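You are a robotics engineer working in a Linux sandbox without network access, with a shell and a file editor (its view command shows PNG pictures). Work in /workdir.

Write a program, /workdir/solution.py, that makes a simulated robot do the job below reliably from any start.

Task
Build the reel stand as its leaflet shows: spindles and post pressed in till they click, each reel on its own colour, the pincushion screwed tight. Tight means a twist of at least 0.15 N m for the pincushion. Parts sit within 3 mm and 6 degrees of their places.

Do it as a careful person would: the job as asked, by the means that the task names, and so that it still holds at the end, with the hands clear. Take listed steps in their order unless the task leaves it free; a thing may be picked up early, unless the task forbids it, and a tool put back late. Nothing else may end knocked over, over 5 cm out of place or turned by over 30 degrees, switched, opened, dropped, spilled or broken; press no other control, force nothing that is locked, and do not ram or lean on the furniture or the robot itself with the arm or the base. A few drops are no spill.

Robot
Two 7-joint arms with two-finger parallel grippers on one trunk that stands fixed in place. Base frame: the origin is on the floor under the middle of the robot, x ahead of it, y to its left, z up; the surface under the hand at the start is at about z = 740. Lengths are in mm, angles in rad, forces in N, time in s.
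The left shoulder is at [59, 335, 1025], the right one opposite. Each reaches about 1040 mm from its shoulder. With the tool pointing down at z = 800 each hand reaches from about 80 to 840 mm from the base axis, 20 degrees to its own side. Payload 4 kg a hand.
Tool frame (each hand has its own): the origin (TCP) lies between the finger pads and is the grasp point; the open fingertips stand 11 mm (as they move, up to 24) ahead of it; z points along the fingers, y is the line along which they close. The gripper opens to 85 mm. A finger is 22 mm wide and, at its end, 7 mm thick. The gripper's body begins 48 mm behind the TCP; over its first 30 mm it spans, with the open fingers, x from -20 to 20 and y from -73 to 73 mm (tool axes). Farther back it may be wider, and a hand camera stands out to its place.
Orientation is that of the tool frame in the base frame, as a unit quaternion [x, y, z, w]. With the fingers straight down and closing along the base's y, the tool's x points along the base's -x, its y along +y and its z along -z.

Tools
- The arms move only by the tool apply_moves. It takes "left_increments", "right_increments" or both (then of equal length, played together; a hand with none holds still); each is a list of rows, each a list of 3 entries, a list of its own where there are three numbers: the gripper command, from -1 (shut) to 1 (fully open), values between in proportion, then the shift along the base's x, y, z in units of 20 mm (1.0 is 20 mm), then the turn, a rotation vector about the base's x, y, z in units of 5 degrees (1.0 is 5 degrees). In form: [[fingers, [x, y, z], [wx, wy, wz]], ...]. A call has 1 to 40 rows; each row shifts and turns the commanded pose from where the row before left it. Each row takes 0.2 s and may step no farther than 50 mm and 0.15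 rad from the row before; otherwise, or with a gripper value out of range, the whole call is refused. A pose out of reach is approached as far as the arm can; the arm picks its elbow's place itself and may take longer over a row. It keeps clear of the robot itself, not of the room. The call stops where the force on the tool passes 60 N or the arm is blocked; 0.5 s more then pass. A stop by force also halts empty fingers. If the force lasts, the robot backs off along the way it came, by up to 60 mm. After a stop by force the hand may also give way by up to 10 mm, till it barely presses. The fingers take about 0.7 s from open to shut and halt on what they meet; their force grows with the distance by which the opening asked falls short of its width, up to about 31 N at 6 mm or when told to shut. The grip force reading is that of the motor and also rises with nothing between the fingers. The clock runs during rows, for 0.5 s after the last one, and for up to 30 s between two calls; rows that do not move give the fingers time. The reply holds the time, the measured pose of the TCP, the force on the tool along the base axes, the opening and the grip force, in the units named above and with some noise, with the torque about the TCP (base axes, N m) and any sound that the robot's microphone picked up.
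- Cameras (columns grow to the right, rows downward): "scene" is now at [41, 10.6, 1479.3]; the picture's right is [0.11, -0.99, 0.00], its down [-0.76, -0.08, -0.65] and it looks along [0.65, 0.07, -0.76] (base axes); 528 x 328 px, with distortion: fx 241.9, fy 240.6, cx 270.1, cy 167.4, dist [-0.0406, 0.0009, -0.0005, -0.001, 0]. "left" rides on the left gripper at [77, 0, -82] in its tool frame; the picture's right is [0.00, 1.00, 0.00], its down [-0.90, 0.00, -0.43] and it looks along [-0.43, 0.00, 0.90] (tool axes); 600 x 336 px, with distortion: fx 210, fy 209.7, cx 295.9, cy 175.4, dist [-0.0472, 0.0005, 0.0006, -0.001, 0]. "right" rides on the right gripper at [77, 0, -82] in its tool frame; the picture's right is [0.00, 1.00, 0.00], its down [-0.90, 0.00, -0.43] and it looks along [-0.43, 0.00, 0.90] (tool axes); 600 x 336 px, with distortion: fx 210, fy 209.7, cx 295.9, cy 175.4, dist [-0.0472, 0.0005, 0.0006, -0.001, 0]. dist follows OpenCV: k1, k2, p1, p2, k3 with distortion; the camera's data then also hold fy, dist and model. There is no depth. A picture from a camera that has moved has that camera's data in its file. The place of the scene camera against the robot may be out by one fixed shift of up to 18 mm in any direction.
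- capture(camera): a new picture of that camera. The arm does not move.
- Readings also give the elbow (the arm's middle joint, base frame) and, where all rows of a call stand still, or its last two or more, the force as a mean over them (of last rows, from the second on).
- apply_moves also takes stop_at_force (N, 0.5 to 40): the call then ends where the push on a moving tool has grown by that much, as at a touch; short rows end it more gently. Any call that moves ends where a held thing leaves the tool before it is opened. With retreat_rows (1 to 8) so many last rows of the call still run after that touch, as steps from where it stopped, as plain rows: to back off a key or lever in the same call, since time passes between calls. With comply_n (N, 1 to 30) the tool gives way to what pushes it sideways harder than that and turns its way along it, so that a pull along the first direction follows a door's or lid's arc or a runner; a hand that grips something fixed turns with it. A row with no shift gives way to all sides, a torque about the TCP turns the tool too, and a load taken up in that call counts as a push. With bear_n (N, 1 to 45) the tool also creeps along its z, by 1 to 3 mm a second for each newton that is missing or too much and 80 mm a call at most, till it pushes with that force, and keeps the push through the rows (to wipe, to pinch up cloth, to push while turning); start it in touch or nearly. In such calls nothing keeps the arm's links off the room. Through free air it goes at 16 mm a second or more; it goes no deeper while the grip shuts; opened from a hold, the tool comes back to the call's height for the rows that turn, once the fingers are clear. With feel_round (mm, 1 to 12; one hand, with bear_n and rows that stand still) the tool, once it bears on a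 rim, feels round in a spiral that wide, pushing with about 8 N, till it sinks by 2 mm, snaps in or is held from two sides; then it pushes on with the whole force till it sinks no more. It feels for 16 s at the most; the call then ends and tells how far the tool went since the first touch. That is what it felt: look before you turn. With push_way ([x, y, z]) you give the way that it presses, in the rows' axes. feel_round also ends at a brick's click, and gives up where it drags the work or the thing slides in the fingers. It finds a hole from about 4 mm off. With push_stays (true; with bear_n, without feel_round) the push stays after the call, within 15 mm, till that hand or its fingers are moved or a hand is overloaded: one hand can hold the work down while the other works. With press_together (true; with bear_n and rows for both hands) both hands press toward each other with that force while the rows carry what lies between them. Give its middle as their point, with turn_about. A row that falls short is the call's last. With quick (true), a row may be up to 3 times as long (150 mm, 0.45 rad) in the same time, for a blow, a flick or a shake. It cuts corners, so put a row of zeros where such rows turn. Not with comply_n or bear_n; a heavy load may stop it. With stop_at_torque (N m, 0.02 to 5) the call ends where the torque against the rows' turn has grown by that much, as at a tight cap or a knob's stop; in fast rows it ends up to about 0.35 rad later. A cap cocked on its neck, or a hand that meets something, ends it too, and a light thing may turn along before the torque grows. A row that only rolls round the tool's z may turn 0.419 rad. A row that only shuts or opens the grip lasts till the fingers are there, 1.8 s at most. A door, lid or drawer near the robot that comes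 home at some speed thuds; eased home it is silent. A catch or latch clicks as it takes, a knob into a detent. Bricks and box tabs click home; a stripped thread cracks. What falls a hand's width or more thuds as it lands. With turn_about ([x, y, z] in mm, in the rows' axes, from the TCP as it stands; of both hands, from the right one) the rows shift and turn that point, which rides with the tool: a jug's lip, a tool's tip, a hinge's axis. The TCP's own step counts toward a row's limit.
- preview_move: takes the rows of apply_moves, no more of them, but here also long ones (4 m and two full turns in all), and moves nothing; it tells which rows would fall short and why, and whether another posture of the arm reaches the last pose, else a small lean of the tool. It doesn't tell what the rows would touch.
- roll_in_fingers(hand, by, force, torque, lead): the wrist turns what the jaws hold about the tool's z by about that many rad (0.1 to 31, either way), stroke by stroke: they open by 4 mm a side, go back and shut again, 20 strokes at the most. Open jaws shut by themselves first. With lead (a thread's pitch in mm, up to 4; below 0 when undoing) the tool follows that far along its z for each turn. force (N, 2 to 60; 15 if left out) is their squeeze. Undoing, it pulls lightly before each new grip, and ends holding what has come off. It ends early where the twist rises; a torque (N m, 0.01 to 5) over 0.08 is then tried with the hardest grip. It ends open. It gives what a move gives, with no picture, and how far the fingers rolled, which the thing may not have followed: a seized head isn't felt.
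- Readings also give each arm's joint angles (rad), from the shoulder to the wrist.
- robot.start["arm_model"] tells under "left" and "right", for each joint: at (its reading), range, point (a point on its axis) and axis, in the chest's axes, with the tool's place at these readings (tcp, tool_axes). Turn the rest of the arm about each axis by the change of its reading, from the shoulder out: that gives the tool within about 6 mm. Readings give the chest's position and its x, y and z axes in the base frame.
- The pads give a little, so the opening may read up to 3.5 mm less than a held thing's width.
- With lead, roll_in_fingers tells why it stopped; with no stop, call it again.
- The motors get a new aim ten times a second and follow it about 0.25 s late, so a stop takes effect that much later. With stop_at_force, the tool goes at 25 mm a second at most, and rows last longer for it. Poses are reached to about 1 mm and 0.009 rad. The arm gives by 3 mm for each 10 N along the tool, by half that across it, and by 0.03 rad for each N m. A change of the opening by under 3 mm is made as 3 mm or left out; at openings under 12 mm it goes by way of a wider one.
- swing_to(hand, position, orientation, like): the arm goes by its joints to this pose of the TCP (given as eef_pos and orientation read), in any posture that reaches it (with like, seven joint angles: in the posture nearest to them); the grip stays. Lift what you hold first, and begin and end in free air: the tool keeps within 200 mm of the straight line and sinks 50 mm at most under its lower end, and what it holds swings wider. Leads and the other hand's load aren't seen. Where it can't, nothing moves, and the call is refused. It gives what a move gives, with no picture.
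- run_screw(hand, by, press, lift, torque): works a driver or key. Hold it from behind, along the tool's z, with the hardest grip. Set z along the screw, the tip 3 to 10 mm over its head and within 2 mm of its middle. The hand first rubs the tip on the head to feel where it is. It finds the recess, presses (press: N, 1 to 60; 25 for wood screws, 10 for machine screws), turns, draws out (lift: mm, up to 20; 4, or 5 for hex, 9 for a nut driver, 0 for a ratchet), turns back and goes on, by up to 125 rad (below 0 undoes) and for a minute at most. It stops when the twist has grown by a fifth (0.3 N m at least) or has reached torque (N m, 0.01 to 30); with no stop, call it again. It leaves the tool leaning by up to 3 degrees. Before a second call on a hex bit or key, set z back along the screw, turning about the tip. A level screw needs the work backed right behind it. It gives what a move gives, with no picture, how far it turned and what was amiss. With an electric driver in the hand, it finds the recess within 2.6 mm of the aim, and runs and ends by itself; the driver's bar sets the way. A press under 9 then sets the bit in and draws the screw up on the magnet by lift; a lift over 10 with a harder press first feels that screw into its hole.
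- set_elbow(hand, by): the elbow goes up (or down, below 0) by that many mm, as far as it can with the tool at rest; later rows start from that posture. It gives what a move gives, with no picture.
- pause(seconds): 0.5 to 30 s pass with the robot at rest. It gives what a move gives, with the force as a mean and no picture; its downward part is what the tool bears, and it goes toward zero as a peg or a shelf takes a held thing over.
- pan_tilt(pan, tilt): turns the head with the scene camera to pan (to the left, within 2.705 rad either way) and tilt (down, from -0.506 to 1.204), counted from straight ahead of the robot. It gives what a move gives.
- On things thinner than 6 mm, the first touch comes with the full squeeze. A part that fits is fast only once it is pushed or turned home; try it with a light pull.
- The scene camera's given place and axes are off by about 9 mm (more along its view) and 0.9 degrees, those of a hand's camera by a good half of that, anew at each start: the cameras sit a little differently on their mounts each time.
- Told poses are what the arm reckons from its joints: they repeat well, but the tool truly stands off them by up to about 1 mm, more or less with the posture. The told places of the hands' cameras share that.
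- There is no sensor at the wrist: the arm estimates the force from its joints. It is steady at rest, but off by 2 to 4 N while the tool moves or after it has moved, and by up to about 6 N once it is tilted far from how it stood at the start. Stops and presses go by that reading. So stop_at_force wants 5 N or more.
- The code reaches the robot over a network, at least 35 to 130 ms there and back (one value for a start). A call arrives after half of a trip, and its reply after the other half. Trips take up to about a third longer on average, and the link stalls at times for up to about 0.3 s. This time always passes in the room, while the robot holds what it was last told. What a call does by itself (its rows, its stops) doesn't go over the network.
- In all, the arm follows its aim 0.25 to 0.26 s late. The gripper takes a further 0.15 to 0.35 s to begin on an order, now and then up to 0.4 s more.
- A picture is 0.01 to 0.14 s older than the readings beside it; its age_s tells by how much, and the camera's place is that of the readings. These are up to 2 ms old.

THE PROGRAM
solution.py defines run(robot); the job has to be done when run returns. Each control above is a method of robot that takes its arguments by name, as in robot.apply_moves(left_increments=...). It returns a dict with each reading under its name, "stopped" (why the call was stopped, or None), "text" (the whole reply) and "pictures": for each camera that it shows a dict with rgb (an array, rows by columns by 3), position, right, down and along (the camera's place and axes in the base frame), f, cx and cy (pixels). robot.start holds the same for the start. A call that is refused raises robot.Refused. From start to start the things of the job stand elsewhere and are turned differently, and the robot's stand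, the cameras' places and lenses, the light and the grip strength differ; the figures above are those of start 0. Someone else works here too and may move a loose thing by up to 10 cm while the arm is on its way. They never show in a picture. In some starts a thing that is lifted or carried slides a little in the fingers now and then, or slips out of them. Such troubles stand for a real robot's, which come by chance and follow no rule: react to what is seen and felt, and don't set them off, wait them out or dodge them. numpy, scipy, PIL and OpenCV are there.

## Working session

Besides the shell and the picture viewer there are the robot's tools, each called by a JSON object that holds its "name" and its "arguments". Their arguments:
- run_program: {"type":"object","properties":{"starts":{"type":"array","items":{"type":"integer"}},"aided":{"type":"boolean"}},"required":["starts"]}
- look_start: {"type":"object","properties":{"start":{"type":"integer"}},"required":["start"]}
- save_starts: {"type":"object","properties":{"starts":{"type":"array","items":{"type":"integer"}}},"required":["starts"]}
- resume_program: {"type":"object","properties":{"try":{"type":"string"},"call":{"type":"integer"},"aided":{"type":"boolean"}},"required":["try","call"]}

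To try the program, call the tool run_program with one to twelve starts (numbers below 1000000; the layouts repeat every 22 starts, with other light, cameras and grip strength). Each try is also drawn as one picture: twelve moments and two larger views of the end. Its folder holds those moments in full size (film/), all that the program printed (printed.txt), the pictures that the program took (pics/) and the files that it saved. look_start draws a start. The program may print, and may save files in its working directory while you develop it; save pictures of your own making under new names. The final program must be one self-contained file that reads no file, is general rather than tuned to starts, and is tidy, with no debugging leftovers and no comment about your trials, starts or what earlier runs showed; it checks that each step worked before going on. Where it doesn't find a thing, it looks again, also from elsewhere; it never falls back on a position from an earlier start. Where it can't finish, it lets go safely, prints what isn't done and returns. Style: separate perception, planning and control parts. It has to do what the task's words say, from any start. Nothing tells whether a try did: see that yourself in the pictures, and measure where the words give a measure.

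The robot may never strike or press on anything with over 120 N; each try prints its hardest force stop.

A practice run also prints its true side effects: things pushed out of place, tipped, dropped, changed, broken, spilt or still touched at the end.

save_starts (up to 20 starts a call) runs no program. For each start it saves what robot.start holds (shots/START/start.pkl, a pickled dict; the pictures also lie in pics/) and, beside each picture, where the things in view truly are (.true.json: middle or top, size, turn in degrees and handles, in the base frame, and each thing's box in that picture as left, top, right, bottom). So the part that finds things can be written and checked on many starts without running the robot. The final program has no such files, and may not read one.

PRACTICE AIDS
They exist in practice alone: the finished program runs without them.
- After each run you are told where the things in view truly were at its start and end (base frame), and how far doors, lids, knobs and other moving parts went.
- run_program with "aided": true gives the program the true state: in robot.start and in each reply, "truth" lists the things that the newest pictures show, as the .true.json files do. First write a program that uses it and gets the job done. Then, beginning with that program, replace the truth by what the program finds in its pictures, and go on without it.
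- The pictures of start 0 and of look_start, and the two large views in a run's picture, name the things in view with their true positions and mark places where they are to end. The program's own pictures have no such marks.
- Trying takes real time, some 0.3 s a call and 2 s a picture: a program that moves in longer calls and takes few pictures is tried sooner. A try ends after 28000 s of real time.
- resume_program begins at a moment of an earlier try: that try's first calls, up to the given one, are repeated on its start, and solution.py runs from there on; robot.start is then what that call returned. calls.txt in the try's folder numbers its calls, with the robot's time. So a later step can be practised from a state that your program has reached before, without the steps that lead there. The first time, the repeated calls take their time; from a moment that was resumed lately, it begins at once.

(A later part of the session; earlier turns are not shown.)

```bash
cd /workdir && cat src/c_find.py src/d_parts.py | tail -n +401; cat src/e_plan.py src/e_up.py
```

```text
    """
    along = np.arange(SPINDLE_LENGTH - 7, SPINDLE_LENGTH + 6, 0.25)
    strip = plane(np.arange(-3, 3.1, 0.5), along, 0)[..., [2, 0, 1]]

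    def fading(view, pose):
        _, green, blue = np.diff(view.sample(view.project(pose(strip))).mean(0), axis=0).T
        outline, sheen = (np.average(along[1:], weights=np.maximum(step, 1e-6) ** 3) for step in (blue, -green))
        return outline - sheen

    pose, other = spindle.pose, spindle.end_for_end
    lead = np.median([fading(view, pose) - fading(view, other) for view in views])
    print("lead", round(lead, 2), round(pose.rot.apply(UP) @ carried / np.linalg.norm(carried), 2))  # DEBUG
    return pose if lead + 0.3 * pose.rot.apply(UP) @ carried / np.linalg.norm(carried) > 0 else other


def shows_dome(view, spindle):
    """Whether a spindle's top, seen from close by, has a dome's small bright spot; the flat foot has none."""
    spots = spindle.top + around(7, 0.5)[:, None]
    inner, outer = (view.sample(view.project(spots + circle(r, 0, count=12).points))[..., 1] for r in (1, 3.5))
    print("spot", round(float((inner.mean(1) - outer.max(1)).max()), 2))  # DEBUG
    return (inner.mean(1) - outer.max(1)).max() > 0.17


def hue(rgb):
    red, green, blue = rgb
    return np.degrees(np.arctan2(np.sqrt(3) * (green - blue), 2 * red - green - blue))


def seen_hue(views, points, things):
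    """The hue of the more vivid half of what the views show at these points."""
    rgb = np.vstack([view.sample(view.project(points))[view.shows(points, things)] for view in views])
    purity = 1 - greyness(rgb)
    return hue(np.median(rgb[purity >= np.median(purity)], 0)) if len(rgb) > 5 else np.nan


def thread_hues(views, base):
    """The hue of the thread that belongs on each ring; from orange to green it is redder than the paint."""
    paint = np.array([seen_hue(views, hole + circle(14, BASE_TOP).points, []) for hole in base(HOLES)])
    return paint - np.interp(paint, (3, 33, 52, 120, 180), (0, 13, 9, 10, 0))


def name_reels(views, reels, hues, free, things):
    """Gives each reel the number of one of the free rings, unless another ring's hue is clearly nearer."""
    thread = np.vstack([circle(16.5, z).points for z in (14, 20, 26, 32)])
    own = np.array([seen_hue(views, reel.pose(thread), things) for reel in reels])
    apart = np.nan_to_num(abs(wrap(own[:, None] - hues)), nan=90.0)
    alike = apart < apart.min(1, keepdims=True) + 10
    costs = np.where(alike, np.log1p((apart / 6) ** 2), 20)
    for reel, k in zip(*linear_sum_assignment(costs[:, free])):
        if alike[reel, free[k]]:
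            reels[reel].ring = free[k]


def align_with_tenon(views, base):
    """The base's pose, turned by whole ring steps so that its axes are those of the square tenon."""
    near = nearest_views(views, base(TENON_TOP * UP), 4)
    edges = square(7, TENON_TOP) + square(8, BASE_TOP)
    poses = [base.turned(turn(angle), base.pos) for angle in (0, 60, 120)]
    return max(poses, key=lambda pose: edge_scores(near, edges, pose, around(1), kind="base").max())


@dataclass
class Table:
    """Two opposite corners of the table top, and how far ahead the cards at its back begin."""
    low: np.ndarray
    high: np.ndarray
    back: float

    def inset(self, place):
        """How far a place lies inside the table's edges."""
        return min(*(place[:2] - self.low), *(self.high - place[:2]))

    def gap_to_cards(self, points):
        return self.back + 0.2 * (points[..., 2] - TABLE_Z) - points[..., 0]


def find_table(views, base):
    chart = Chart(3.0)
    wood = paper = seen = 0
    for view in views:
        rgb, valid = chart.lay(view, 0, view.rgb)
        shares = rgb / (rgb[..., :1] + 1e-3)
        wood = wood + valid * (abs(shares - WOOD / WOOD[0]).max(-1) < 0.1)
        paper = paper + valid * (greyness(rgb) > 0.65)
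        seen = seen + valid
    wood, paper = (ndimage.binary_opening(a > 0.5 * seen, np.ones((4, 4))) for a in (wood, paper))
    patches = ndimage.label(ndimage.binary_closing(wood, np.ones((3, 3))))[0]
    near = np.hypot(chart.xs[:, None] - base.pos[0], chart.ys - base.pos[1]) < 200
    rows, columns = np.nonzero(np.isin(patches, np.unique(patches[near & wood])) & wood)
    top = np.stack([chart.xs[rows], chart.ys[columns]], -1)
    cards = paper & (chart.xs[:, None] > base.pos[0] + 90) & (abs(chart.ys - base.pos[1]) < 330)
    back = chart.xs[cards.sum(1) > 15]
    return Table(top.min(0), top.max(0), back.min() if len(back) else np.inf)


def stand_outline(eye, base, mounted):
    """The edges of the base and of the parts on it, in the base's frame."""
    edges = list(OUTLINES["base"])
    for part in mounted:
        local = base.pose.inv() * part.pose
        for edge in (edge.seen_from(part.pose.inv()(eye)) for edge in OUTLINES[part.kind]):
            edges.append(replace(edge, points=local(edge.points), tangents=local.rot.apply(edge.tangents)))
    return edges


def fit_stand(views, base, mounted, others, turns=(0,), shift=np.zeros(3)):
    """The pose of the base by its own outline and those of the parts on it, and the share met.

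    It may have moved by about that shift, and turned by about one of the turns.
    """
    edges, fits = stand_outline(views[0].camera.pos, base, mounted), []
    for angle in turns:
        stand = [replace(part, pose=part.pose.turned(turn(angle), base.pose.pos).shifted(shift))
                 for part in [base] + mounted]
        fits.append(fit(views, edges, stand[0].pose, play((3, 3, 1), (0, 0, 3)), 5, stand + others))
        if fits[-1][1] > 0.7:
            break
    return max(fits, key=lambda found: found[1])


def find_stand(views, base, mounted):
    """The pose of the base after it may have been pushed aside, and the share met."""
    chart = Chart(3.0)
    rim = chart.standing_out(views, BASE_TOP, vividness, (108, 118), (96, 103), 0.2)
    rim[np.hypot(chart.xs[:, None] - base.pose.pos[0], chart.ys - base.pose.pos[1]) > 130] = 0
    shifts = [np.zeros(3)] + [(place - base.pose.pos) * [1, 1, 0] for place, _ in chart.peaks(rim, 0.2, 12)[:2]]
    turns = sorted(np.arange(-24, 25, 6), key=abs)
    fits = [fit_stand(views, base, mounted, [], turns, shift) for shift in shifts] if views else []
    return max(fits, key=lambda found: found[1], default=(base.pose, 0.0))


def fit_held(view, kind, hold):
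    """How a held thing sits in the fingers: its pose in the tool frame and the share met.

    It may have slid down between the pads or swung about the line on which they close; that is
    believed only where it explains the picture clearly better.
    """
    edges = OUTLINES[kind] + FOOT_OUTLINES.get(kind, [])
    pivot, level = view.tool(PAD_MIDDLE), turn(view.tool.yaw)
    ways = play((0.7, 0.5, 0.4), (0.5, 1, 0.3), level)
    refine = partial(fit, [view], edges, ways=ways, reach=2, kind=kind, pivot=pivot)
    slides = np.array([(x, 0, z) for x in np.arange(-4, 4.5) for z in np.arange(-26, 3.0)])
    best = -np.inf
    for swing in np.arange(-14, 15, 2.0):
        swung = (view.tool * hold).turned(Rotation.from_rotvec(level.apply([0, np.radians(swing), 0])), pivot)
        scores = edge_scores([view], edges, swung, level.apply(slides), kind=kind)
        scores -= 0.05 * np.linalg.norm(slides / [1.2, 1, 7], axis=1) + 0.02 * abs(swing)
        if scores.max() > best:
            best, slid = scores.max(), swung.shifted(level.apply(slides[scores.argmax()]))
    kept, moved = refine(view.tool * hold), refine(slid)
    pose, met = moved if moved[1] > kept[1] + 0.15 else kept
    return view.tool.inv() * pose, met


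# ======================================================================================
# Planning
# ======================================================================================

PITCHES = (15, 20, 25, 30, 35, 40, 45)


class Trouble(Exception):
    """A step can't be planned, or didn't go as planned."""


@dataclass(eq=False)
class Slot:
    """A place on the stand for a kind of thing, given relative to the part in another slot.

    Once filled it knows its part, the side of the arm that brought it, and whether it is home.
    """
    kind: str
    carrier: "Slot"
    offset: np.ndarray
    ring: int = -1
    part: Thing = None
    side: str = None
    home: bool = False

    @property
    def seat(self):
        return upright(self.carrier.part.pose(self.offset), self.carrier.part.pose.yaw)


def list_slots(base):
    """The places on the stand in the leaflet's order; within a step, the farthest first."""
    def far_first(points):
        return np.argsort(-base.pose(points)[:, 0])

    ground = Slot("base", None, np.zeros(3), part=base)
    spindles = [Slot("spindle", ground, HOLES[k] + HOLE_FLOOR * UP, k) for k in far_first(HOLES)]
    reels = [Slot("reel", slot, (BASE_TOP - HOLE_FLOOR) * UP, slot.ring) for slot in spindles]
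    post = Slot("post", ground, BASE_TOP * UP)
    disc = Slot("disc", post, POST_SHOULDER * UP)
    bobbins = [Slot("bobbin", disc, PINS[k] + DISC_PLATE * UP) for k in far_first(PINS)]
    return spindles + reels + [post, disc] + bobbins + [Slot("cushion", post, CUSHION_SEAT * UP)]


def choose(loose, slot, attempt):
    """The thing to take for a slot: the nearest that fits, and another one at each new attempt."""
    fitting = [thing for thing in loose if thing.kind == slot.kind and not thing.lies
               and (slot.kind != "reel" or thing.ring == slot.ring)]
    if not fitting:
        raise Trouble(f"no {slot.kind} stands in sight")
    return sorted(fitting, key=lambda thing: thing.pose.pos[0])[attempt % len(fitting)]


@dataclass(frozen=True)
class Grip:
    """How a kind of thing is taken: width, room for each finger and the best lean of the hand.

    The thing's axis crosses the pads at depth along the tool, and their lowest corner stays
    at one of the heights above the thing's foot.
    """
    width: float
    room: float
    pitch: float
    depth: float
    heights: tuple

    @property
    def opening(self):
        return self.width + 2 * self.room


GRIPS = {
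    "spindle": Grip(8, 9, 25, 5.5, (26,)),
    "reel": Grip(36, 6, 22, 7, (12, 28)),
    "post": Grip(28, 9, 20, 5.5, (56,)),
    "disc": Grip(28, 5, 20, 22, (DISC_PLATE + 2,)),
    "bobbin": Grip(21, 5, 15, 22, (2,)),
    "cushion": Grip(44, 5, 20, 16, (5,)),
}


def hand_turn(yaw, pitch):
    """The hand leaning by pitch toward yaw, with its camera on the upper side."""
    return turn(yaw) * Rotation.from_euler("y", -pitch, degrees=True) * Rotation.from_quat([1, 0, 0, 0])


def nominal_hold(kind, pitch, height):
    """The pose in the tool frame of a thing that is gripped as planned."""
    rot = hand_turn(0, pitch)
    crossing = rot.apply([0, 0, GRIPS[kind].depth])
    corner = rot.apply([-11, 0, 24])
    return Pose(np.array([-crossing[0], 0, height - corner[2]]), rot).inv()


def centred_hold(tool, pose, pads):
    """The pose in the tool frame of a thing once the fingers have shut on it, pads mm up its axis."""
    local = tool.inv() * pose
    axis = local.rot.apply(UP)
    rot = hand_turn(0, np.degrees(np.arctan2(axis[0], -axis[2]))).inv()
    return Pose(local(pads * UP) * [1, 0, 1] - rot.apply(pads * UP), rot)


@dataclass(frozen=True)
class Reach:
    """What an arm can reach, by the distance of its wrist from its shoulder."""
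    shoulder: np.ndarray
    span: float
    hand: float

    def margin(self, tool):
        away = np.linalg.norm(tool([0, 0, -self.hand]) - self.shoulder)
        return min(self.span - 15 - away, away - 255)

    def bearing(self, place):
        return np.degrees(np.arctan2(place[1] - self.shoulder[1], place[0] - self.shoulder[0]))

    def crossing(self, place):
        """A cost for reaching over to the other arm's side."""
        return max(0, -place[1] * np.sign(self.shoulder[1])) / 60

    def aloft(self, rot):
        """The tool's pose at a turn of the hand, with the wrist high up where it can turn freely."""
        return Pose(self.shoulder + [420, 0, 260] + rot.apply([0, 0, self.hand]), rot)


def is_askew(tool):
    """Whether the hand leans far, or with its camera on the lower side."""
    camera_rise, _, rise = tool.rot.as_matrix()[2]
    return camera_rise < -0.1 or rise > -0.67


def clearance(tool, opening, things, table):
    """The least gap between the hand and the things or the cards; the table it may touch."""
    points = tool(hand_points(opening))
    near = [thing for thing in things if np.linalg.norm(thing.pose.pos[:2] - tool.pos[:2]) < 400]
    return min(table.gap_to_cards(points).min(), points[:, 2].min() - TABLE_Z + 12,
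               *(thing.distance(points).min() for thing in near))


def awkwardness(reach, tools, opening, things, table, lift):
    """A cost for poses of the tool that grows near the end of the arm's reach and near things.

    The hand has to reach lift mm higher too.
    """
    margin = min(reach.margin(tool.shifted(up * UP)) for tool in tools for up in (0, lift))
    if margin <= 0:
        return np.inf
    gap = min(clearance(tool, opening, things, table) for tool in tools)
    return (max(0, 30 - margin) / 20) ** 2 + (max(0, 7 - gap) / 1.5) ** 2


def best_stance(reach, kind, pose, hold, things, table, lift, sweep=0):
    """The cost and yaw of the best way to stand over a thing at pose, holding it as hold.

    The hand has to turn by sweep either way from there.
    """
    bearing = reach.bearing(pose.pos)
    if kind in SYMMETRY:
        offsets = wrap(pose.yaw - bearing + np.arange(4) * 90.0)
    else:
        offsets = np.arange(-100, 101, 10.0)
    best = np.inf, bearing
    for offset in sorted(offsets[abs(offsets) < 105], key=abs):
        cost = (offset / 45) ** 2
        if cost >= best[0]:
            break
        tools = [upright(pose.pos, bearing + offset + way) * hold.inv() for way in {-sweep, sweep}]
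        cost += awkwardness(reach, tools, GRIPS[kind].opening, things, table, lift)
        if cost < best[0]:
            best = cost, bearing + offset
    return best


@dataclass(frozen=True)
class Transfer:
    """Which arm takes a thing, how it holds it, and the thing's yaw to the hand when taken."""
    cost: float
    side: str
    hold: Pose
    yaw: float


def plan_transfer(reaches, thing, seat, things, table, sweep):
    """The best way to bring a thing to its seat with one lean of the hand, or None."""
    grip, others = GRIPS[thing.kind], [other for other in things if other is not thing]
    plans = []
    for (side, reach), pitch, height in product(reaches.items(), PITCHES, grip.heights):
        hold = nominal_hold(thing.kind, pitch, height)
        take, yaw = best_stance(reach, thing.kind, thing.pose, hold, others, table, 140)
        if np.isfinite(take):
            put, _ = best_stance(reach, thing.kind, seat, hold, others, table, 90, sweep)
            bother = reach.crossing(thing.pose.pos) + ((pitch - grip.pitch) / 8) ** 2 + 2 * (height > grip.heights[0])
            plans.append(Transfer(take + put + bother, side, hold, yaw))
    return min((plan for plan in plans if np.isfinite(plan.cost)), key=lambda p: p.cost, default=None)


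def screwing_stance(reach, cushion, things, table, sweep):
    """The hold and middle yaw with which the hand, as upright as it can be, turns the cushion."""
    others = [other for other in things if other is not cushion]
    stances = []
    for pitch in PITCHES:
        hold = nominal_hold("cushion", pitch, GRIPS["cushion"].heights[0])
        cost, yaw = best_stance(reach, "cushion", cushion.pose, hold, others, table, 60, sweep)
        stances.append((cost + (pitch / 15) ** 2, hold, yaw))
    return min(stances, key=lambda stance: stance[0])[1:]


def pressing_pose(reach, top):
    """The tool's pose, as upright as the arm reaches, with its shut fingertips on a point."""
    for pitch in range(0, 31, 5):
        rot = hand_turn(reach.bearing(top), pitch)
        tool = Pose(top + rot.apply([pitch / 8, 0, -24]), rot)
        if reach.margin(tool.shifted(20 * UP)) > 0:
            break
    return tool


def safe_height(start, goal, hang, things):
    """The tool's height at which all that hangs from it passes over the things on the way."""
    way = np.linspace(start[:2], goal[:2], 12)
    tops = [thing.top[2] for thing in things
            if np.linalg.norm(way - thing.pose.pos[:2], axis=1).min() < thing.radius + 110]
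    return max(tops + [TABLE_Z + 20]) + 16 + hang


def viewpoint(target, yaw, pitch, distance):
    """The tool's pose at which its camera looks at a target from that far."""
    rot = hand_turn(yaw, pitch)
    return Pose(target - rot.apply(CAMERA_PLACE + distance * CAMERA_AXIS + [15, 0, 0]), rot)


# ======================================================================================
# Planning: a thing that has fallen over
# ======================================================================================

# How the hand may lean from a lying thing's axis, and how far from its foot the pads may begin.
LEANS_AND_HEIGHTS = {
    "spindle": ((75, 66, -38), (32, 42, 52)),
    "reel": ((66, 60, -36), (9,)),
    "post": ((72, 62, -36), (30, 55)),
    "cushion": ((60, -36), (3,)),
}
CRAMPED = 22  # the cost from which on the hand is likely to brush against something


@dataclass(frozen=True)
class Righting:
    """Which arm takes a lying thing, the tool's pose in its frame, its width there and where it goes."""
    cost: float
    side: str
    start: Pose
    grasp: Pose
    width: float
    goal: Pose

    @property
    def opening(self):
        return min(85, self.width + 12)


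def lying_grasps(thing):
    """Ways to take a lying thing: the tool's pose in its frame, its width, whether it can stand then, a cost.

    To stand it up the fingers close across it, leaning toward its foot. Steeper grasps, and
    those by its two ends, only serve to move it to a better place. So do all grasps of a propped
    thing, which reach farther under it since its height is less sure. Its own x points down.
    """
    leans, heights = LEANS_AND_HEIGHTS[thing.kind]
    width, below = GRIPS[thing.kind].width, min(SOLIDS[thing.kind][0].half[0] - 0.5 + 6 * thing.propped, 12)
    for lean, height in product(leans + (90, 110, 125), heights):
        rot, stands = hand_turn(0 if lean > 0 else 180, lean), lean < 90 and not thing.propped
        tips = rot.apply(fingertips(width))
        tool = Pose(np.array([below - tips[:, 0].max(), 0, height - tips[:, 2].min()]), rot)
        yield tool, width, stands, 8 * (not stands)
    for lean, yaw in product((0, 15, 30, 40, 50), (90, -90)) if thing.kind in ("spindle", "reel") else ():
        rot = lying(thing.kind, UP, 0).pose.rot.inv() * hand_turn(yaw, lean)
        low, high = rot.apply(fingertips(thing.height))
        share = 0.4 * below / max(low[0] - high[0], 0.8 * below) if lean < 35 else 0
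        under = low + [0, share, 0] * (high - low)
        yield Pose([below, 0, thing.height / 2] - under, rot), thing.height, False, 9 + lean / below / 2


def free_spots(reach, things, table):
    """A few roomy places on the table near an arm."""
    spots = plane(np.arange(table.low[0] + 50, 740, 15), np.arange(table.low[1] + 50, table.high[1] - 50, 15),
                  TABLE_Z).reshape(-1, 3)
    room = np.min([thing.distance(spots + 5 * UP) for thing in things], 0)
    worth, chosen = np.minimum(room, 70) - abs(spots[:, 1] - reach.shoulder[1]) / 10, []
    for _ in range(5):
        chosen.append(spots[worth.argmax()])
        worth[np.linalg.norm(spots - chosen[-1], axis=1) < 60] = -np.inf
    return chosen


def resting_poses(kind, stands, reach, things, table):
    """Where a thing may be set down, each with a cost: a standing spindle in the rack, all else on the table."""
    if kind == "spindle" and stands:
        spots = [seat.pos for rack in things if rack.kind == "rack" for seat in rack_seats(rack)
                 if all(thing.distance(seat(40 * UP)) > 5 for thing in things)]
    else:
        spots = free_spots(reach, things, table)
    for spot, offset in product(spots, (-20, 20, -50, 50, -85, 85)):
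        yaw = reach.bearing(spot) + offset
        rest = Thing(kind, upright(spot, yaw)) if stands else lying(kind, spot, yaw + 180)
        axis = rest.pose(np.outer(np.linspace(0, rest.height, 7), UP))
        if stands or min(thing.distance(axis).min() for thing in things) > rest.radius + 5:
            yield rest.pose, (offset / 60) ** 2


def plan_righting(reaches, thing, things, table):
    """The ways to stand a lying thing up or to lay it where that is easier, the best first.

    Of ways that differ only in where the fingers take it, the best alone is kept.
    """
    others, plans = [other for other in things if other is not thing], []
    starts = [thing.pose] + [thing.end_for_end] * (thing.kind == "reel")
    off_floor = 6 * UP * (thing.pose.pos[2] - thing.radius > TABLE_Z + 5)
    rests = {(side, stands): list(resting_poses(thing.kind, stands, reach, others, table))
             for side, reach in reaches.items() for stands in (True, False)}

    def cost(reach, tool, width):
        backward = max(0, -tool.rot.apply(UP) @ heading(reach.bearing(tool.pos)))
        return (backward / 0.15) ** 2 + reach.crossing(tool.pos) / 2 \
            + awkwardness(reach, [tool], min(85, width + 12), others, table, 80)

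    for (side, reach), start in product(reaches.items(), starts):
        for grasp, width, stands, bother in lying_grasps(thing):
            take = cost(reach, (start * grasp).shifted(off_floor), width)
            if take < 30:
                put, goal = min(((cost(reach, goal * grasp, width) + askance, goal)
                                 for goal, askance in rests[side, stands]), key=itemgetter(0), default=(np.inf, None))
                if put < 30:
                    plans.append(Righting(take + put + bother, side, start, grasp, width, goal))
    unlike = {}
    for plan in sorted(plans, key=lambda plan: plan.cost):
        unlike.setdefault((plan.side, *(plan.start * plan.grasp).rot.as_matrix().round(1).ravel()), plan)
    return list(unlike.values())


def find_hindrance(reaches, thing, loose, things, table):
    """The standing thing but for which a lying one could be taken with ease, or None."""
    standing = [other for other in loose if not other.lies and other.kind != "spindle"]
    for other in sorted(standing, key=lambda other: other.distance(thing.middle))[:3]:
        plans = plan_righting(reaches, thing, [each for each in things if each is not other], table)
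        if plans and plans[0].cost < CRAMPED - 2:
            return other
    return None
```

```bash
cd /workdir && cat src/f_arm.py; head -250 src/g_job.py
```

```text
# ======================================================================================
# Control: one arm
# ======================================================================================

POSTURE = [0.0, 0.5, 0.0, 1.8, 0.0, 0.45]  # the first six joints (rad) with the elbow up
TOUCH = 6.0  # the least push (N) that tells a touch
SPRING = 1.15  # the push (N) for each mm that the tool is sent past a touch


class Arm:
    def __init__(self, robot, side):
        self.robot, self.side = robot, side
        self.sign = 1 if side == "left" else -1
        self.mount = np.zeros(6)
        self.fingers = 1.0
        self.held, self.width, self.ajar = None, 0.0, 85.0
        self.parked = False
        self.clicks = 0
        self.read(robot.start)
        self.aim = self.pose
        model = robot.start["arm_model"][side]
        joints = np.array(model["point"], float)
        shoulder = robot.start["chest position"] + joints[1] @ np.array(robot.start["chest axes"])
        links = np.linalg.norm(np.diff([*joints[1:6:2], model["tcp"]], axis=0), axis=1)
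        self.reach = Reach(shoulder, links[0] + links[1], links[2])

    def read(self, reply):
        self.pose = Pose(np.array(reply[f"{self.side}_eef_pos"], float),
                         Rotation.from_quat(reply[f"{self.side}_orientation"]))
        self.opening = float(np.clip(reply[f"{self.side}_gripper_width"], 0, 85))
        self.load, self.twist = -reply[f"{self.side}_ft_force"][2], reply[f"{self.side}_torque"][2]
        self.stopped = reply["stopped"]
        self.fell_short = "out of reach" in reply["text"]
        self.listen(reply)

    def listen(self, reply):
        self.clicks += any(sound in str(reply.get("heard")) for sound in ("snap", "click"))

    def look(self):
        reply = self.robot.capture(camera=self.side)
        self.listen(reply)
        return View(reply["pictures"][self.side], self.pose, self.opening, self.mount)

    def follow(self, *poses, pace=40.0, bearing=False, **options):
        """Goes through the poses, pace mm a row at most, and makes sure that a held thing came along.

        Rows count from the commanded pose, which lies off the measured one while the arm is
        bearing on something.
        """
        rows = []
        for start, goal in zip((self.aim,) + poses, poses):
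            shift, swing = goal.pos - start.pos, np.degrees((goal.rot * start.rot.inv()).as_rotvec())
            count = int(np.ceil(max(np.linalg.norm(shift) / pace, np.linalg.norm(swing) / 8, 1)))
            rows += [[self.fingers, (shift / count / 20).tolist(), (swing / count / 5).tolist()]] * count
        for first in range(0, len(rows), 40):
            self.read(self.robot.apply_moves(**{f"{self.side}_increments": rows[first:first + 40]},
                                             **options))
            if self.stopped or self.fell_short:
                break
        bearing = bearing and not (self.stopped or self.fell_short) and self.off(poses[-1]) > 1.8
        self.aim, self.parked = poses[-1] if bearing else self.pose, False
        if self.held and not self.holds():
            raise Trouble(f"the {self.held.kind} has left the fingers")

    def holds(self):
        return abs(self.opening - self.width) < 4

    def off(self, goal):
        """How far the tool is from a pose, counting a degree as a millimetre."""
        return max(np.linalg.norm(goal.pos - self.pose.pos),
                   np.degrees((goal.rot * self.pose.rot.inv()).magnitude()))

    def move(self, goal, pace=40.0, within=3.0):
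        """Goes straight to a pose through free air."""
        for _ in range(3):
            if self.off(goal) < min(within, 1.0):
                break
            self.follow(goal, pace=pace)
            if self.stopped:
                raise Trouble(f"the {self.side} arm was stopped: {self.stopped}")
            if self.off(goal) < within:
                break
        if self.off(goal) > 3.0:
            raise Trouble(f"the {self.side} arm fell short by {self.off(goal):.0f} mm")

    def swing(self, goal):
        """Goes to a pose by the joints, which also gives the arm its usual posture."""
        for roll in (0.0, 2.8, -2.8):
            with suppress(self.robot.Refused):
                self.read(self.robot.swing_to(hand=self.side, position=goal.pos.tolist(),
                                              orientation=goal.rot.as_quat().tolist(), like=POSTURE + [roll]))
                self.aim, self.parked = self.pose, False
                return
        raise Trouble(f"the {self.side} arm finds no way to swing")

    def feel_to(self, goal, pace, force=TOUCH):
        """Goes straight toward a pose till the push grows by force, and eases off there."""
        self.follow(goal, pace=pace, bearing=True, stop_at_force=force)
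        self.ease()

    def approach(self, goal):
        """Goes to a pose through what should be free air, and gives up at a touch."""
        for pace in (5, 3):
            if self.off(goal) > 3:
                self.feel_to(goal, pace)
        if self.off(goal) > 3:
            raise Trouble(f"the {self.side} hand met something on its way")
        self.move(goal, within=1.5)

    def feel_down(self, height, pace, force=TOUCH):
        self.feel_to(self.pose.shifted((height - self.pose.pos[2]) * UP), pace, force)

    def ease(self):
        if self.aim is not self.pose:
            self.follow(self.pose)

    def wiggle(self, radius):
        """Bears down lightly and goes once round a small circle, so that a part slips off a rim."""
        down = self.pose.shifted(-4.5 * UP)
        ways = heading(self.pose.yaw + np.arange(180, 571, 30.0))
        self.follow(down, *(down.shifted(radius * way) for way in ways), down, bearing=True)
        self.ease()

    def is_held_down(self):
        """Tries with a light pull whether the held thing is fast: it stays down, or it weighs too much."""
        start = self.pose
        self.follow(start.shifted(5 * UP), pace=3, bearing=True)
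        fast = self.pose.pos[2] - start.pos[2] < 3.4 or self.load > TOUCH
        self.follow(start)
        return fast

    def holds_loose(self):
        """Whether the fingers hold a thing that can be lifted away, unlike a cushion in its thread."""
        return self.held and self.holds() and not (self.held.kind == "cushion" and self.is_held_down())

    def rise(self, height, pace=30.0):
        """Goes straight up to that height, or as near to it as the arm reaches."""
        for up in np.arange(height - self.pose.pos[2], 1, -10):
            if self.reach.margin(self.pose.shifted(up * UP)) > -10:
                self.move(self.pose.shifted(up * UP), pace)
                break

    def hang(self, tool=None):
        """How far the fingers and what they hold reach below the tool's origin."""
        tool = tool or self.pose
        below = tool.pos[2] - tool(hand_points(0))[:, 2].min()
        return max(below, tool.pos[2] - (tool * self.held.pose).pos[2] + 8) if self.held else below

    def ask_opening(self, opening):
        """Sets the opening that the fingers take during the next move."""
        self.held = None
        self.fingers = float(np.clip(opening / 42.5 - 1, -1, 1))

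    def set_opening(self, opening):
        self.ask_opening(opening)
        self.follow(self.pose)

    def grip(self, thing, width):
        """Shuts the fingers on a thing of that width."""
        self.width, self.ajar = width, (self.fingers + 1) * 42.5
        self.set_opening(0)
        if not self.holds():
            self.release()
            raise Trouble(f"the fingers missed the {thing.kind}")
        self.held = replace(thing, pose=self.pose.inv() * thing.pose)

    def release(self):
        """Opens the fingers as far as they were before the grip."""
        self.set_opening(self.ajar)


# ======================================================================================
# Control: the job
# ======================================================================================

SEARCH_ORDER = ("disc", "cushion", "reel", "bobbin", "post")
# How far a part goes down from where it meets its peg or hole.
ENGAGED = {"spindle": BASE_TOP - HOLE_FLOOR, "reel": HOLE_FLOOR + SPINDLE_LENGTH - BASE_TOP,
           "post": TENON_TOP - BASE_TOP, "disc": POST_NECK - POST_SHOULDER,
           "bobbin": DISC_HEIGHT - DISC_PLATE, "cushion": THREAD_LENGTH}
# The forces (N) with which a push fit is pressed while it is still in the fingers.
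PUSH_FITS = {"spindle": (18, 30), "post": (22,)}
LOOSE_FITS = ("reel", "disc", "bobbin")
# The cushion is turned in strokes of several steps under a push of BEARING (N), till the twist
# has grown by TIGHT (N m).
STEP = 14.0
STROKE = 6 * STEP
BEARING = 10.0
TIGHT = 0.3
# Offsets for one attempt after another: at a seat, at a hole of the rack, and of the views of the table.
SEAT_OFFSETS = [(0, 0), (0, 0), (-3, 0), (3, 0)]
RACK_OFFSETS = [(0, 0), (-3, 0), (3, 0), (0, -3), (0, 3), (-6, 0), (6, 0)]
VIEW_SHIFTS = (0, 0, -60, 60, 0, -30, 30)


class Builder:
    def __init__(self, robot):
        self.robot = robot
        self.arms = {side: Arm(robot, side) for side in ("left", "right")}
        self.arm = self.arms["left"]
        self.base = self.rack = self.table = self.hues = self.origin = None
        self.loose, self.slots, self.twists = [], [], []
        self.failed_rightings = 0

    @property
    def mounted(self):
        return [slot.part for slot in self.slots if slot.part]

    @property
    def things(self):
        return [thing for thing in [self.base, self.rack] + self.loose + self.mounted if thing]

    @property
    def reaches(self):
        return {side: arm.reach for side, arm in self.arms.items()}

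    @property
    def turns_left(self):
        return THREAD_LENGTH / THREAD_LEAD - len(self.twists) * STEP / 360

    def missing(self, kind):
        return [slot for slot in self.slots if slot.kind == kind and not slot.part]

    # ---- getting about -----------------------------------------------------------------

    def travel(self, arm, goal):
        """Goes up, across over everything on the way, and down to the goal."""
        if (is_askew(arm.pose) or is_askew(goal)) and (goal.rot * arm.pose.rot.inv()).magnitude() > 0.3:
            self.travel(arm, arm.reach.aloft(arm.pose.rot))
            arm.swing(arm.reach.aloft(goal.rot))
        height = safe_height(arm.pose.pos, goal.pos, max(arm.hang(), arm.hang(goal)), self.things)
        arm.rise(height)
        over = goal.shifted(max(0, height - goal.pos[2]) * UP)
        try:
            arm.move(over)
        except Trouble:
            if arm.stopped or (arm.held and not arm.holds()):
                raise
            aside = 70 * UP - 60 * heading(arm.reach.bearing(arm.pose.pos))
            arm.move(arm.pose.shifted(aside))
            arm.swing(over.shifted(aside))
            arm.move(over)
        arm.move(goal, pace=25)

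    def look_from(self, arm, goal):
        height = safe_height(goal.pos, goal.pos, arm.hang(goal), self.things)
        self.travel(arm, goal.shifted(max(0, height - goal.pos[2]) * UP))
        return arm.look()

    def park(self, arm):
        if not arm.parked:
            self.travel(arm, Pose(np.array([540, arm.sign * 440, TABLE_Z + 250]), hand_turn(0, 15)))
            arm.parked = True

    def use(self, side):
        """Gives one arm the room, with the other out of its way."""
        self.park(self.arms["right" if side == "left" else "left"])
        self.arm = self.arms[side]
        return self.arm

    # ---- looking round -----------------------------------------------------------------

    def sweep_views(self, arm, shift=0.0):
        """Pictures of the arm's half of the table from three places."""
        arm.rise(TABLE_Z + 200)
        arm.ask_opening(85)
        return [self.look_from(arm, Pose(np.array([x - abs(shift), arm.sign * y + shift, TABLE_Z + 245]),
                                         hand_turn(arm.sign * yaw, 25)))
                for x, y, yaw in ((610, 350, 0), (710, 320, 0), (640, 160, -15))]

    def base_views(self, arm, base, yaws):
        bearing = arm.reach.bearing(base.pos)
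        return [self.look_from(arm, viewpoint(base(BASE_TOP * UP), bearing + yaw, 30, 290)) for yaw in yaws]

    def calibrated_views(self, arm):
        """Sets the mount of the arm's camera; gives the views taken for that and the base's pose."""
        views = []
        for shift, yaws in ((0, (-35, 35)), (-70, (-20, 20)), (70, (-50, 0))):
            views += self.sweep_views(arm, shift)
            base = spot_base(views)
            if base is not None:
                views += self.base_views(arm, base, yaws)
                arm.mount, base, error = calibrate(views, base)
                if error < 0.3:
                    return views, base
        raise Trouble(f"the {arm.side} camera doesn't find the base")

    def survey(self):
        for arm in self.arms.values():
            arm.swing(Pose(np.array([610, arm.sign * 350, TABLE_Z + 245]), hand_turn(0, 25)))
        views, _ = self.calibrated_views(self.arms["right"])
        more, base = self.calibrated_views(self.use("left"))
        views += more
        self.base = Thing("base", align_with_tenon(views, base))
        self.slots = list_slots(self.base)
        self.table = find_table(views, self.base.pose)
        self.hues = thread_hues(views, self.base.pose)
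        if not self.take_stock(views):
            self.look_again(None, 30)

    def take_stock(self, views, lost=None):
        """Finds what is still to be mounted, with a thorough search for the lost kind; tells if that is all."""
        self.loose = []
        self.rack = find_rack(views) or self.rack
        for kind in SEARCH_ORDER:
            if self.missing(kind):
                self.loose += find_things(views, kind, len(self.missing(kind)), self.table, self.things, kind == lost)
        if self.rack:
            self.loose += find_spindles(views, self.rack, len(self.missing("spindle")), self.table,
                                        self.things, lost == "spindle")
        reels = [thing for thing in self.loose if thing.kind == "reel"]
        if reels:
            name_reels(views, reels, self.hues, [slot.ring for slot in self.missing("reel")], self.things)
        return len(self.loose) + len(self.mounted) == len(self.slots)

    def look_again(self, kind, shift):
        """Looks over the whole table anew, and from other places too if something isn't found."""
        views = []
        for aside in (shift, 45 - abs(shift)):
            for side in sorted(self.arms, key=lambda side: side != self.arm.side):
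                views += self.sweep_views(self.use(side), aside)
            self.seek_stand(nearest_views(views, self.base.top, 2))
            if self.take_stock(views, kind):
                break

    def seek_stand(self, views):
        pose, met = find_stand(views, self.base, self.mounted)
        if met > SURE:
            self.move_stand(pose)

    def track_stand(self, view):
        """Brings the poses of the base and of all on it up to date; tells whether the view shows it."""
        held = [Thing(self.arm.held.kind, view.tool * self.arm.held.pose)] if self.arm.held else []
        pose, met = fit_stand([view], self.base, self.mounted, self.loose + held)
        if met > SURE:
            self.move_stand(pose)
        return met > SURE

    def move_stand(self, pose):
        change = pose * self.base.pose.inv()
        for thing in [self.base] + self.mounted:
            thing.pose = change * thing.pose

    # ---- taking a thing ----------------------------------------------------------------

    def confirm(self, arm, thing, reach, least):
        """Measures a thing from close by, and tells how far it stands from where it was thought."""
        view, before = arm.look(), thing.top
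        if thing.kind == "spindle" and not thing.lies:
            pose, met = settle_spindle(view, thing, reach)
        else:
            pose, met = settle([view], thing, reach, self.things)
        if met < least:
            raise Trouble(f"the {thing.kind} isn't where it was")
        thing.pose = pose
        return np.linalg.norm(thing.top - before)

    def seize(self, arm, thing, grasp, width, opening):
        """Comes down over a thing and grips it; grasp gives the tool's pose for where it is by now."""
        above = max(thing.top[2] + 14 - (grasp().pos[2] - arm.hang(grasp())), 30) * UP
        arm.ask_opening(opening)
        self.travel(arm, grasp().shifted(above))
        self.confirm(arm, thing, 9, FAIR if thing.kind == "post" else SURE)
        arm.move(grasp().shifted(above), within=1.5)
        for pace, radius in ((5, 0), (3, 0), (3, 2), (3, 3)):
            if arm.off(grasp()) > 2.5:
                if radius:
                    arm.wiggle(radius)
                arm.feel_to(grasp(), pace)
        if arm.pose.pos[2] - grasp().pos[2] > 2.5:
            raise Trouble(f"the fingers met something beside the {thing.kind}")
        if not thing.lies and self.confirm(arm, thing, 4, FAIR) > 3:
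            raise Trouble(f"the {thing.kind} has moved")
        arm.move(grasp(), within=1.5)
        if thing.lies and thing.kind == "spindle":
            arm.feel_down(arm.pose.pos[2] - 2.5, 2.5)
        arm.grip(thing, width)
        self.loose.remove(thing)

    def take(self, thing, seat):
        """Picks up a standing thing in a way that suits its seat too; gives the arm that holds it."""
        grip = GRIPS[thing.kind]
        plan = plan_transfer(self.reaches, thing, seat, self.things, self.table,
                             STROKE / 2 if thing.kind == "cushion" else 0)
        if plan is None:
            raise Trouble(f"no arm reaches the {thing.kind}")
        arm = self.use(plan.side)
        pads = plan.hold.inv()(PAD_MIDDLE)[2]

        def grasp():
            yaw = plan.yaw + (wrap(thing.pose.yaw - plan.yaw, 90) if thing.kind in SYMMETRY else 0)
            return upright(thing.pose(pads * UP) - pads * UP, yaw) * plan.hold.inv()

        self.seize(arm, thing, grasp, grip.width, grip.opening)
        arm.held.pose = centred_hold(arm.pose, thing.pose, pads)
        self.origin = upright(thing.pose.pos, (arm.pose * arm.held.pose).yaw)
        arm.rise(arm.pose.pos[2] + 26, pace=9)
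        return arm

    def set_down(self, arm, place):
        """Lowers the held thing to a place, feeling for the hole in the rack, and lets go."""
        tool = place * arm.held.pose.inv()
        into_rack = arm.held.kind == "spindle" and place.tilt < 45
        self.travel(arm, tool.shifted(36 * UP))
        for offset in RACK_OFFSETS:
            arm.rise(tool.pos[2] + 30, pace=10)
            arm.move(tool.shifted(turn(tool.yaw).apply([*offset, 30])), pace=10, within=1)
            arm.feel_down(tool.pos[2] - 2, 2)
            print(len(self.robot.log), "set down", arm.held.kind, offset, round(arm.pose.pos[2] - tool.pos[2], 1))  # DEBUG
            if not into_rack or arm.pose.pos[2] - tool.pos[2] < 6:
                break
        else:
            raise Trouble("the spindle doesn't go into the rack")
        arm.release()
        arm.rise(arm.pose.pos[2] + 60, pace=10)

    # ---- a thing that has fallen over --------------------------------------------------

    def inspect(self, thing):
        """Measures a fallen thing from close by; tells whether it is really there."""
        arm = self.use("left" if thing.middle[1] > 0 else "right")
```

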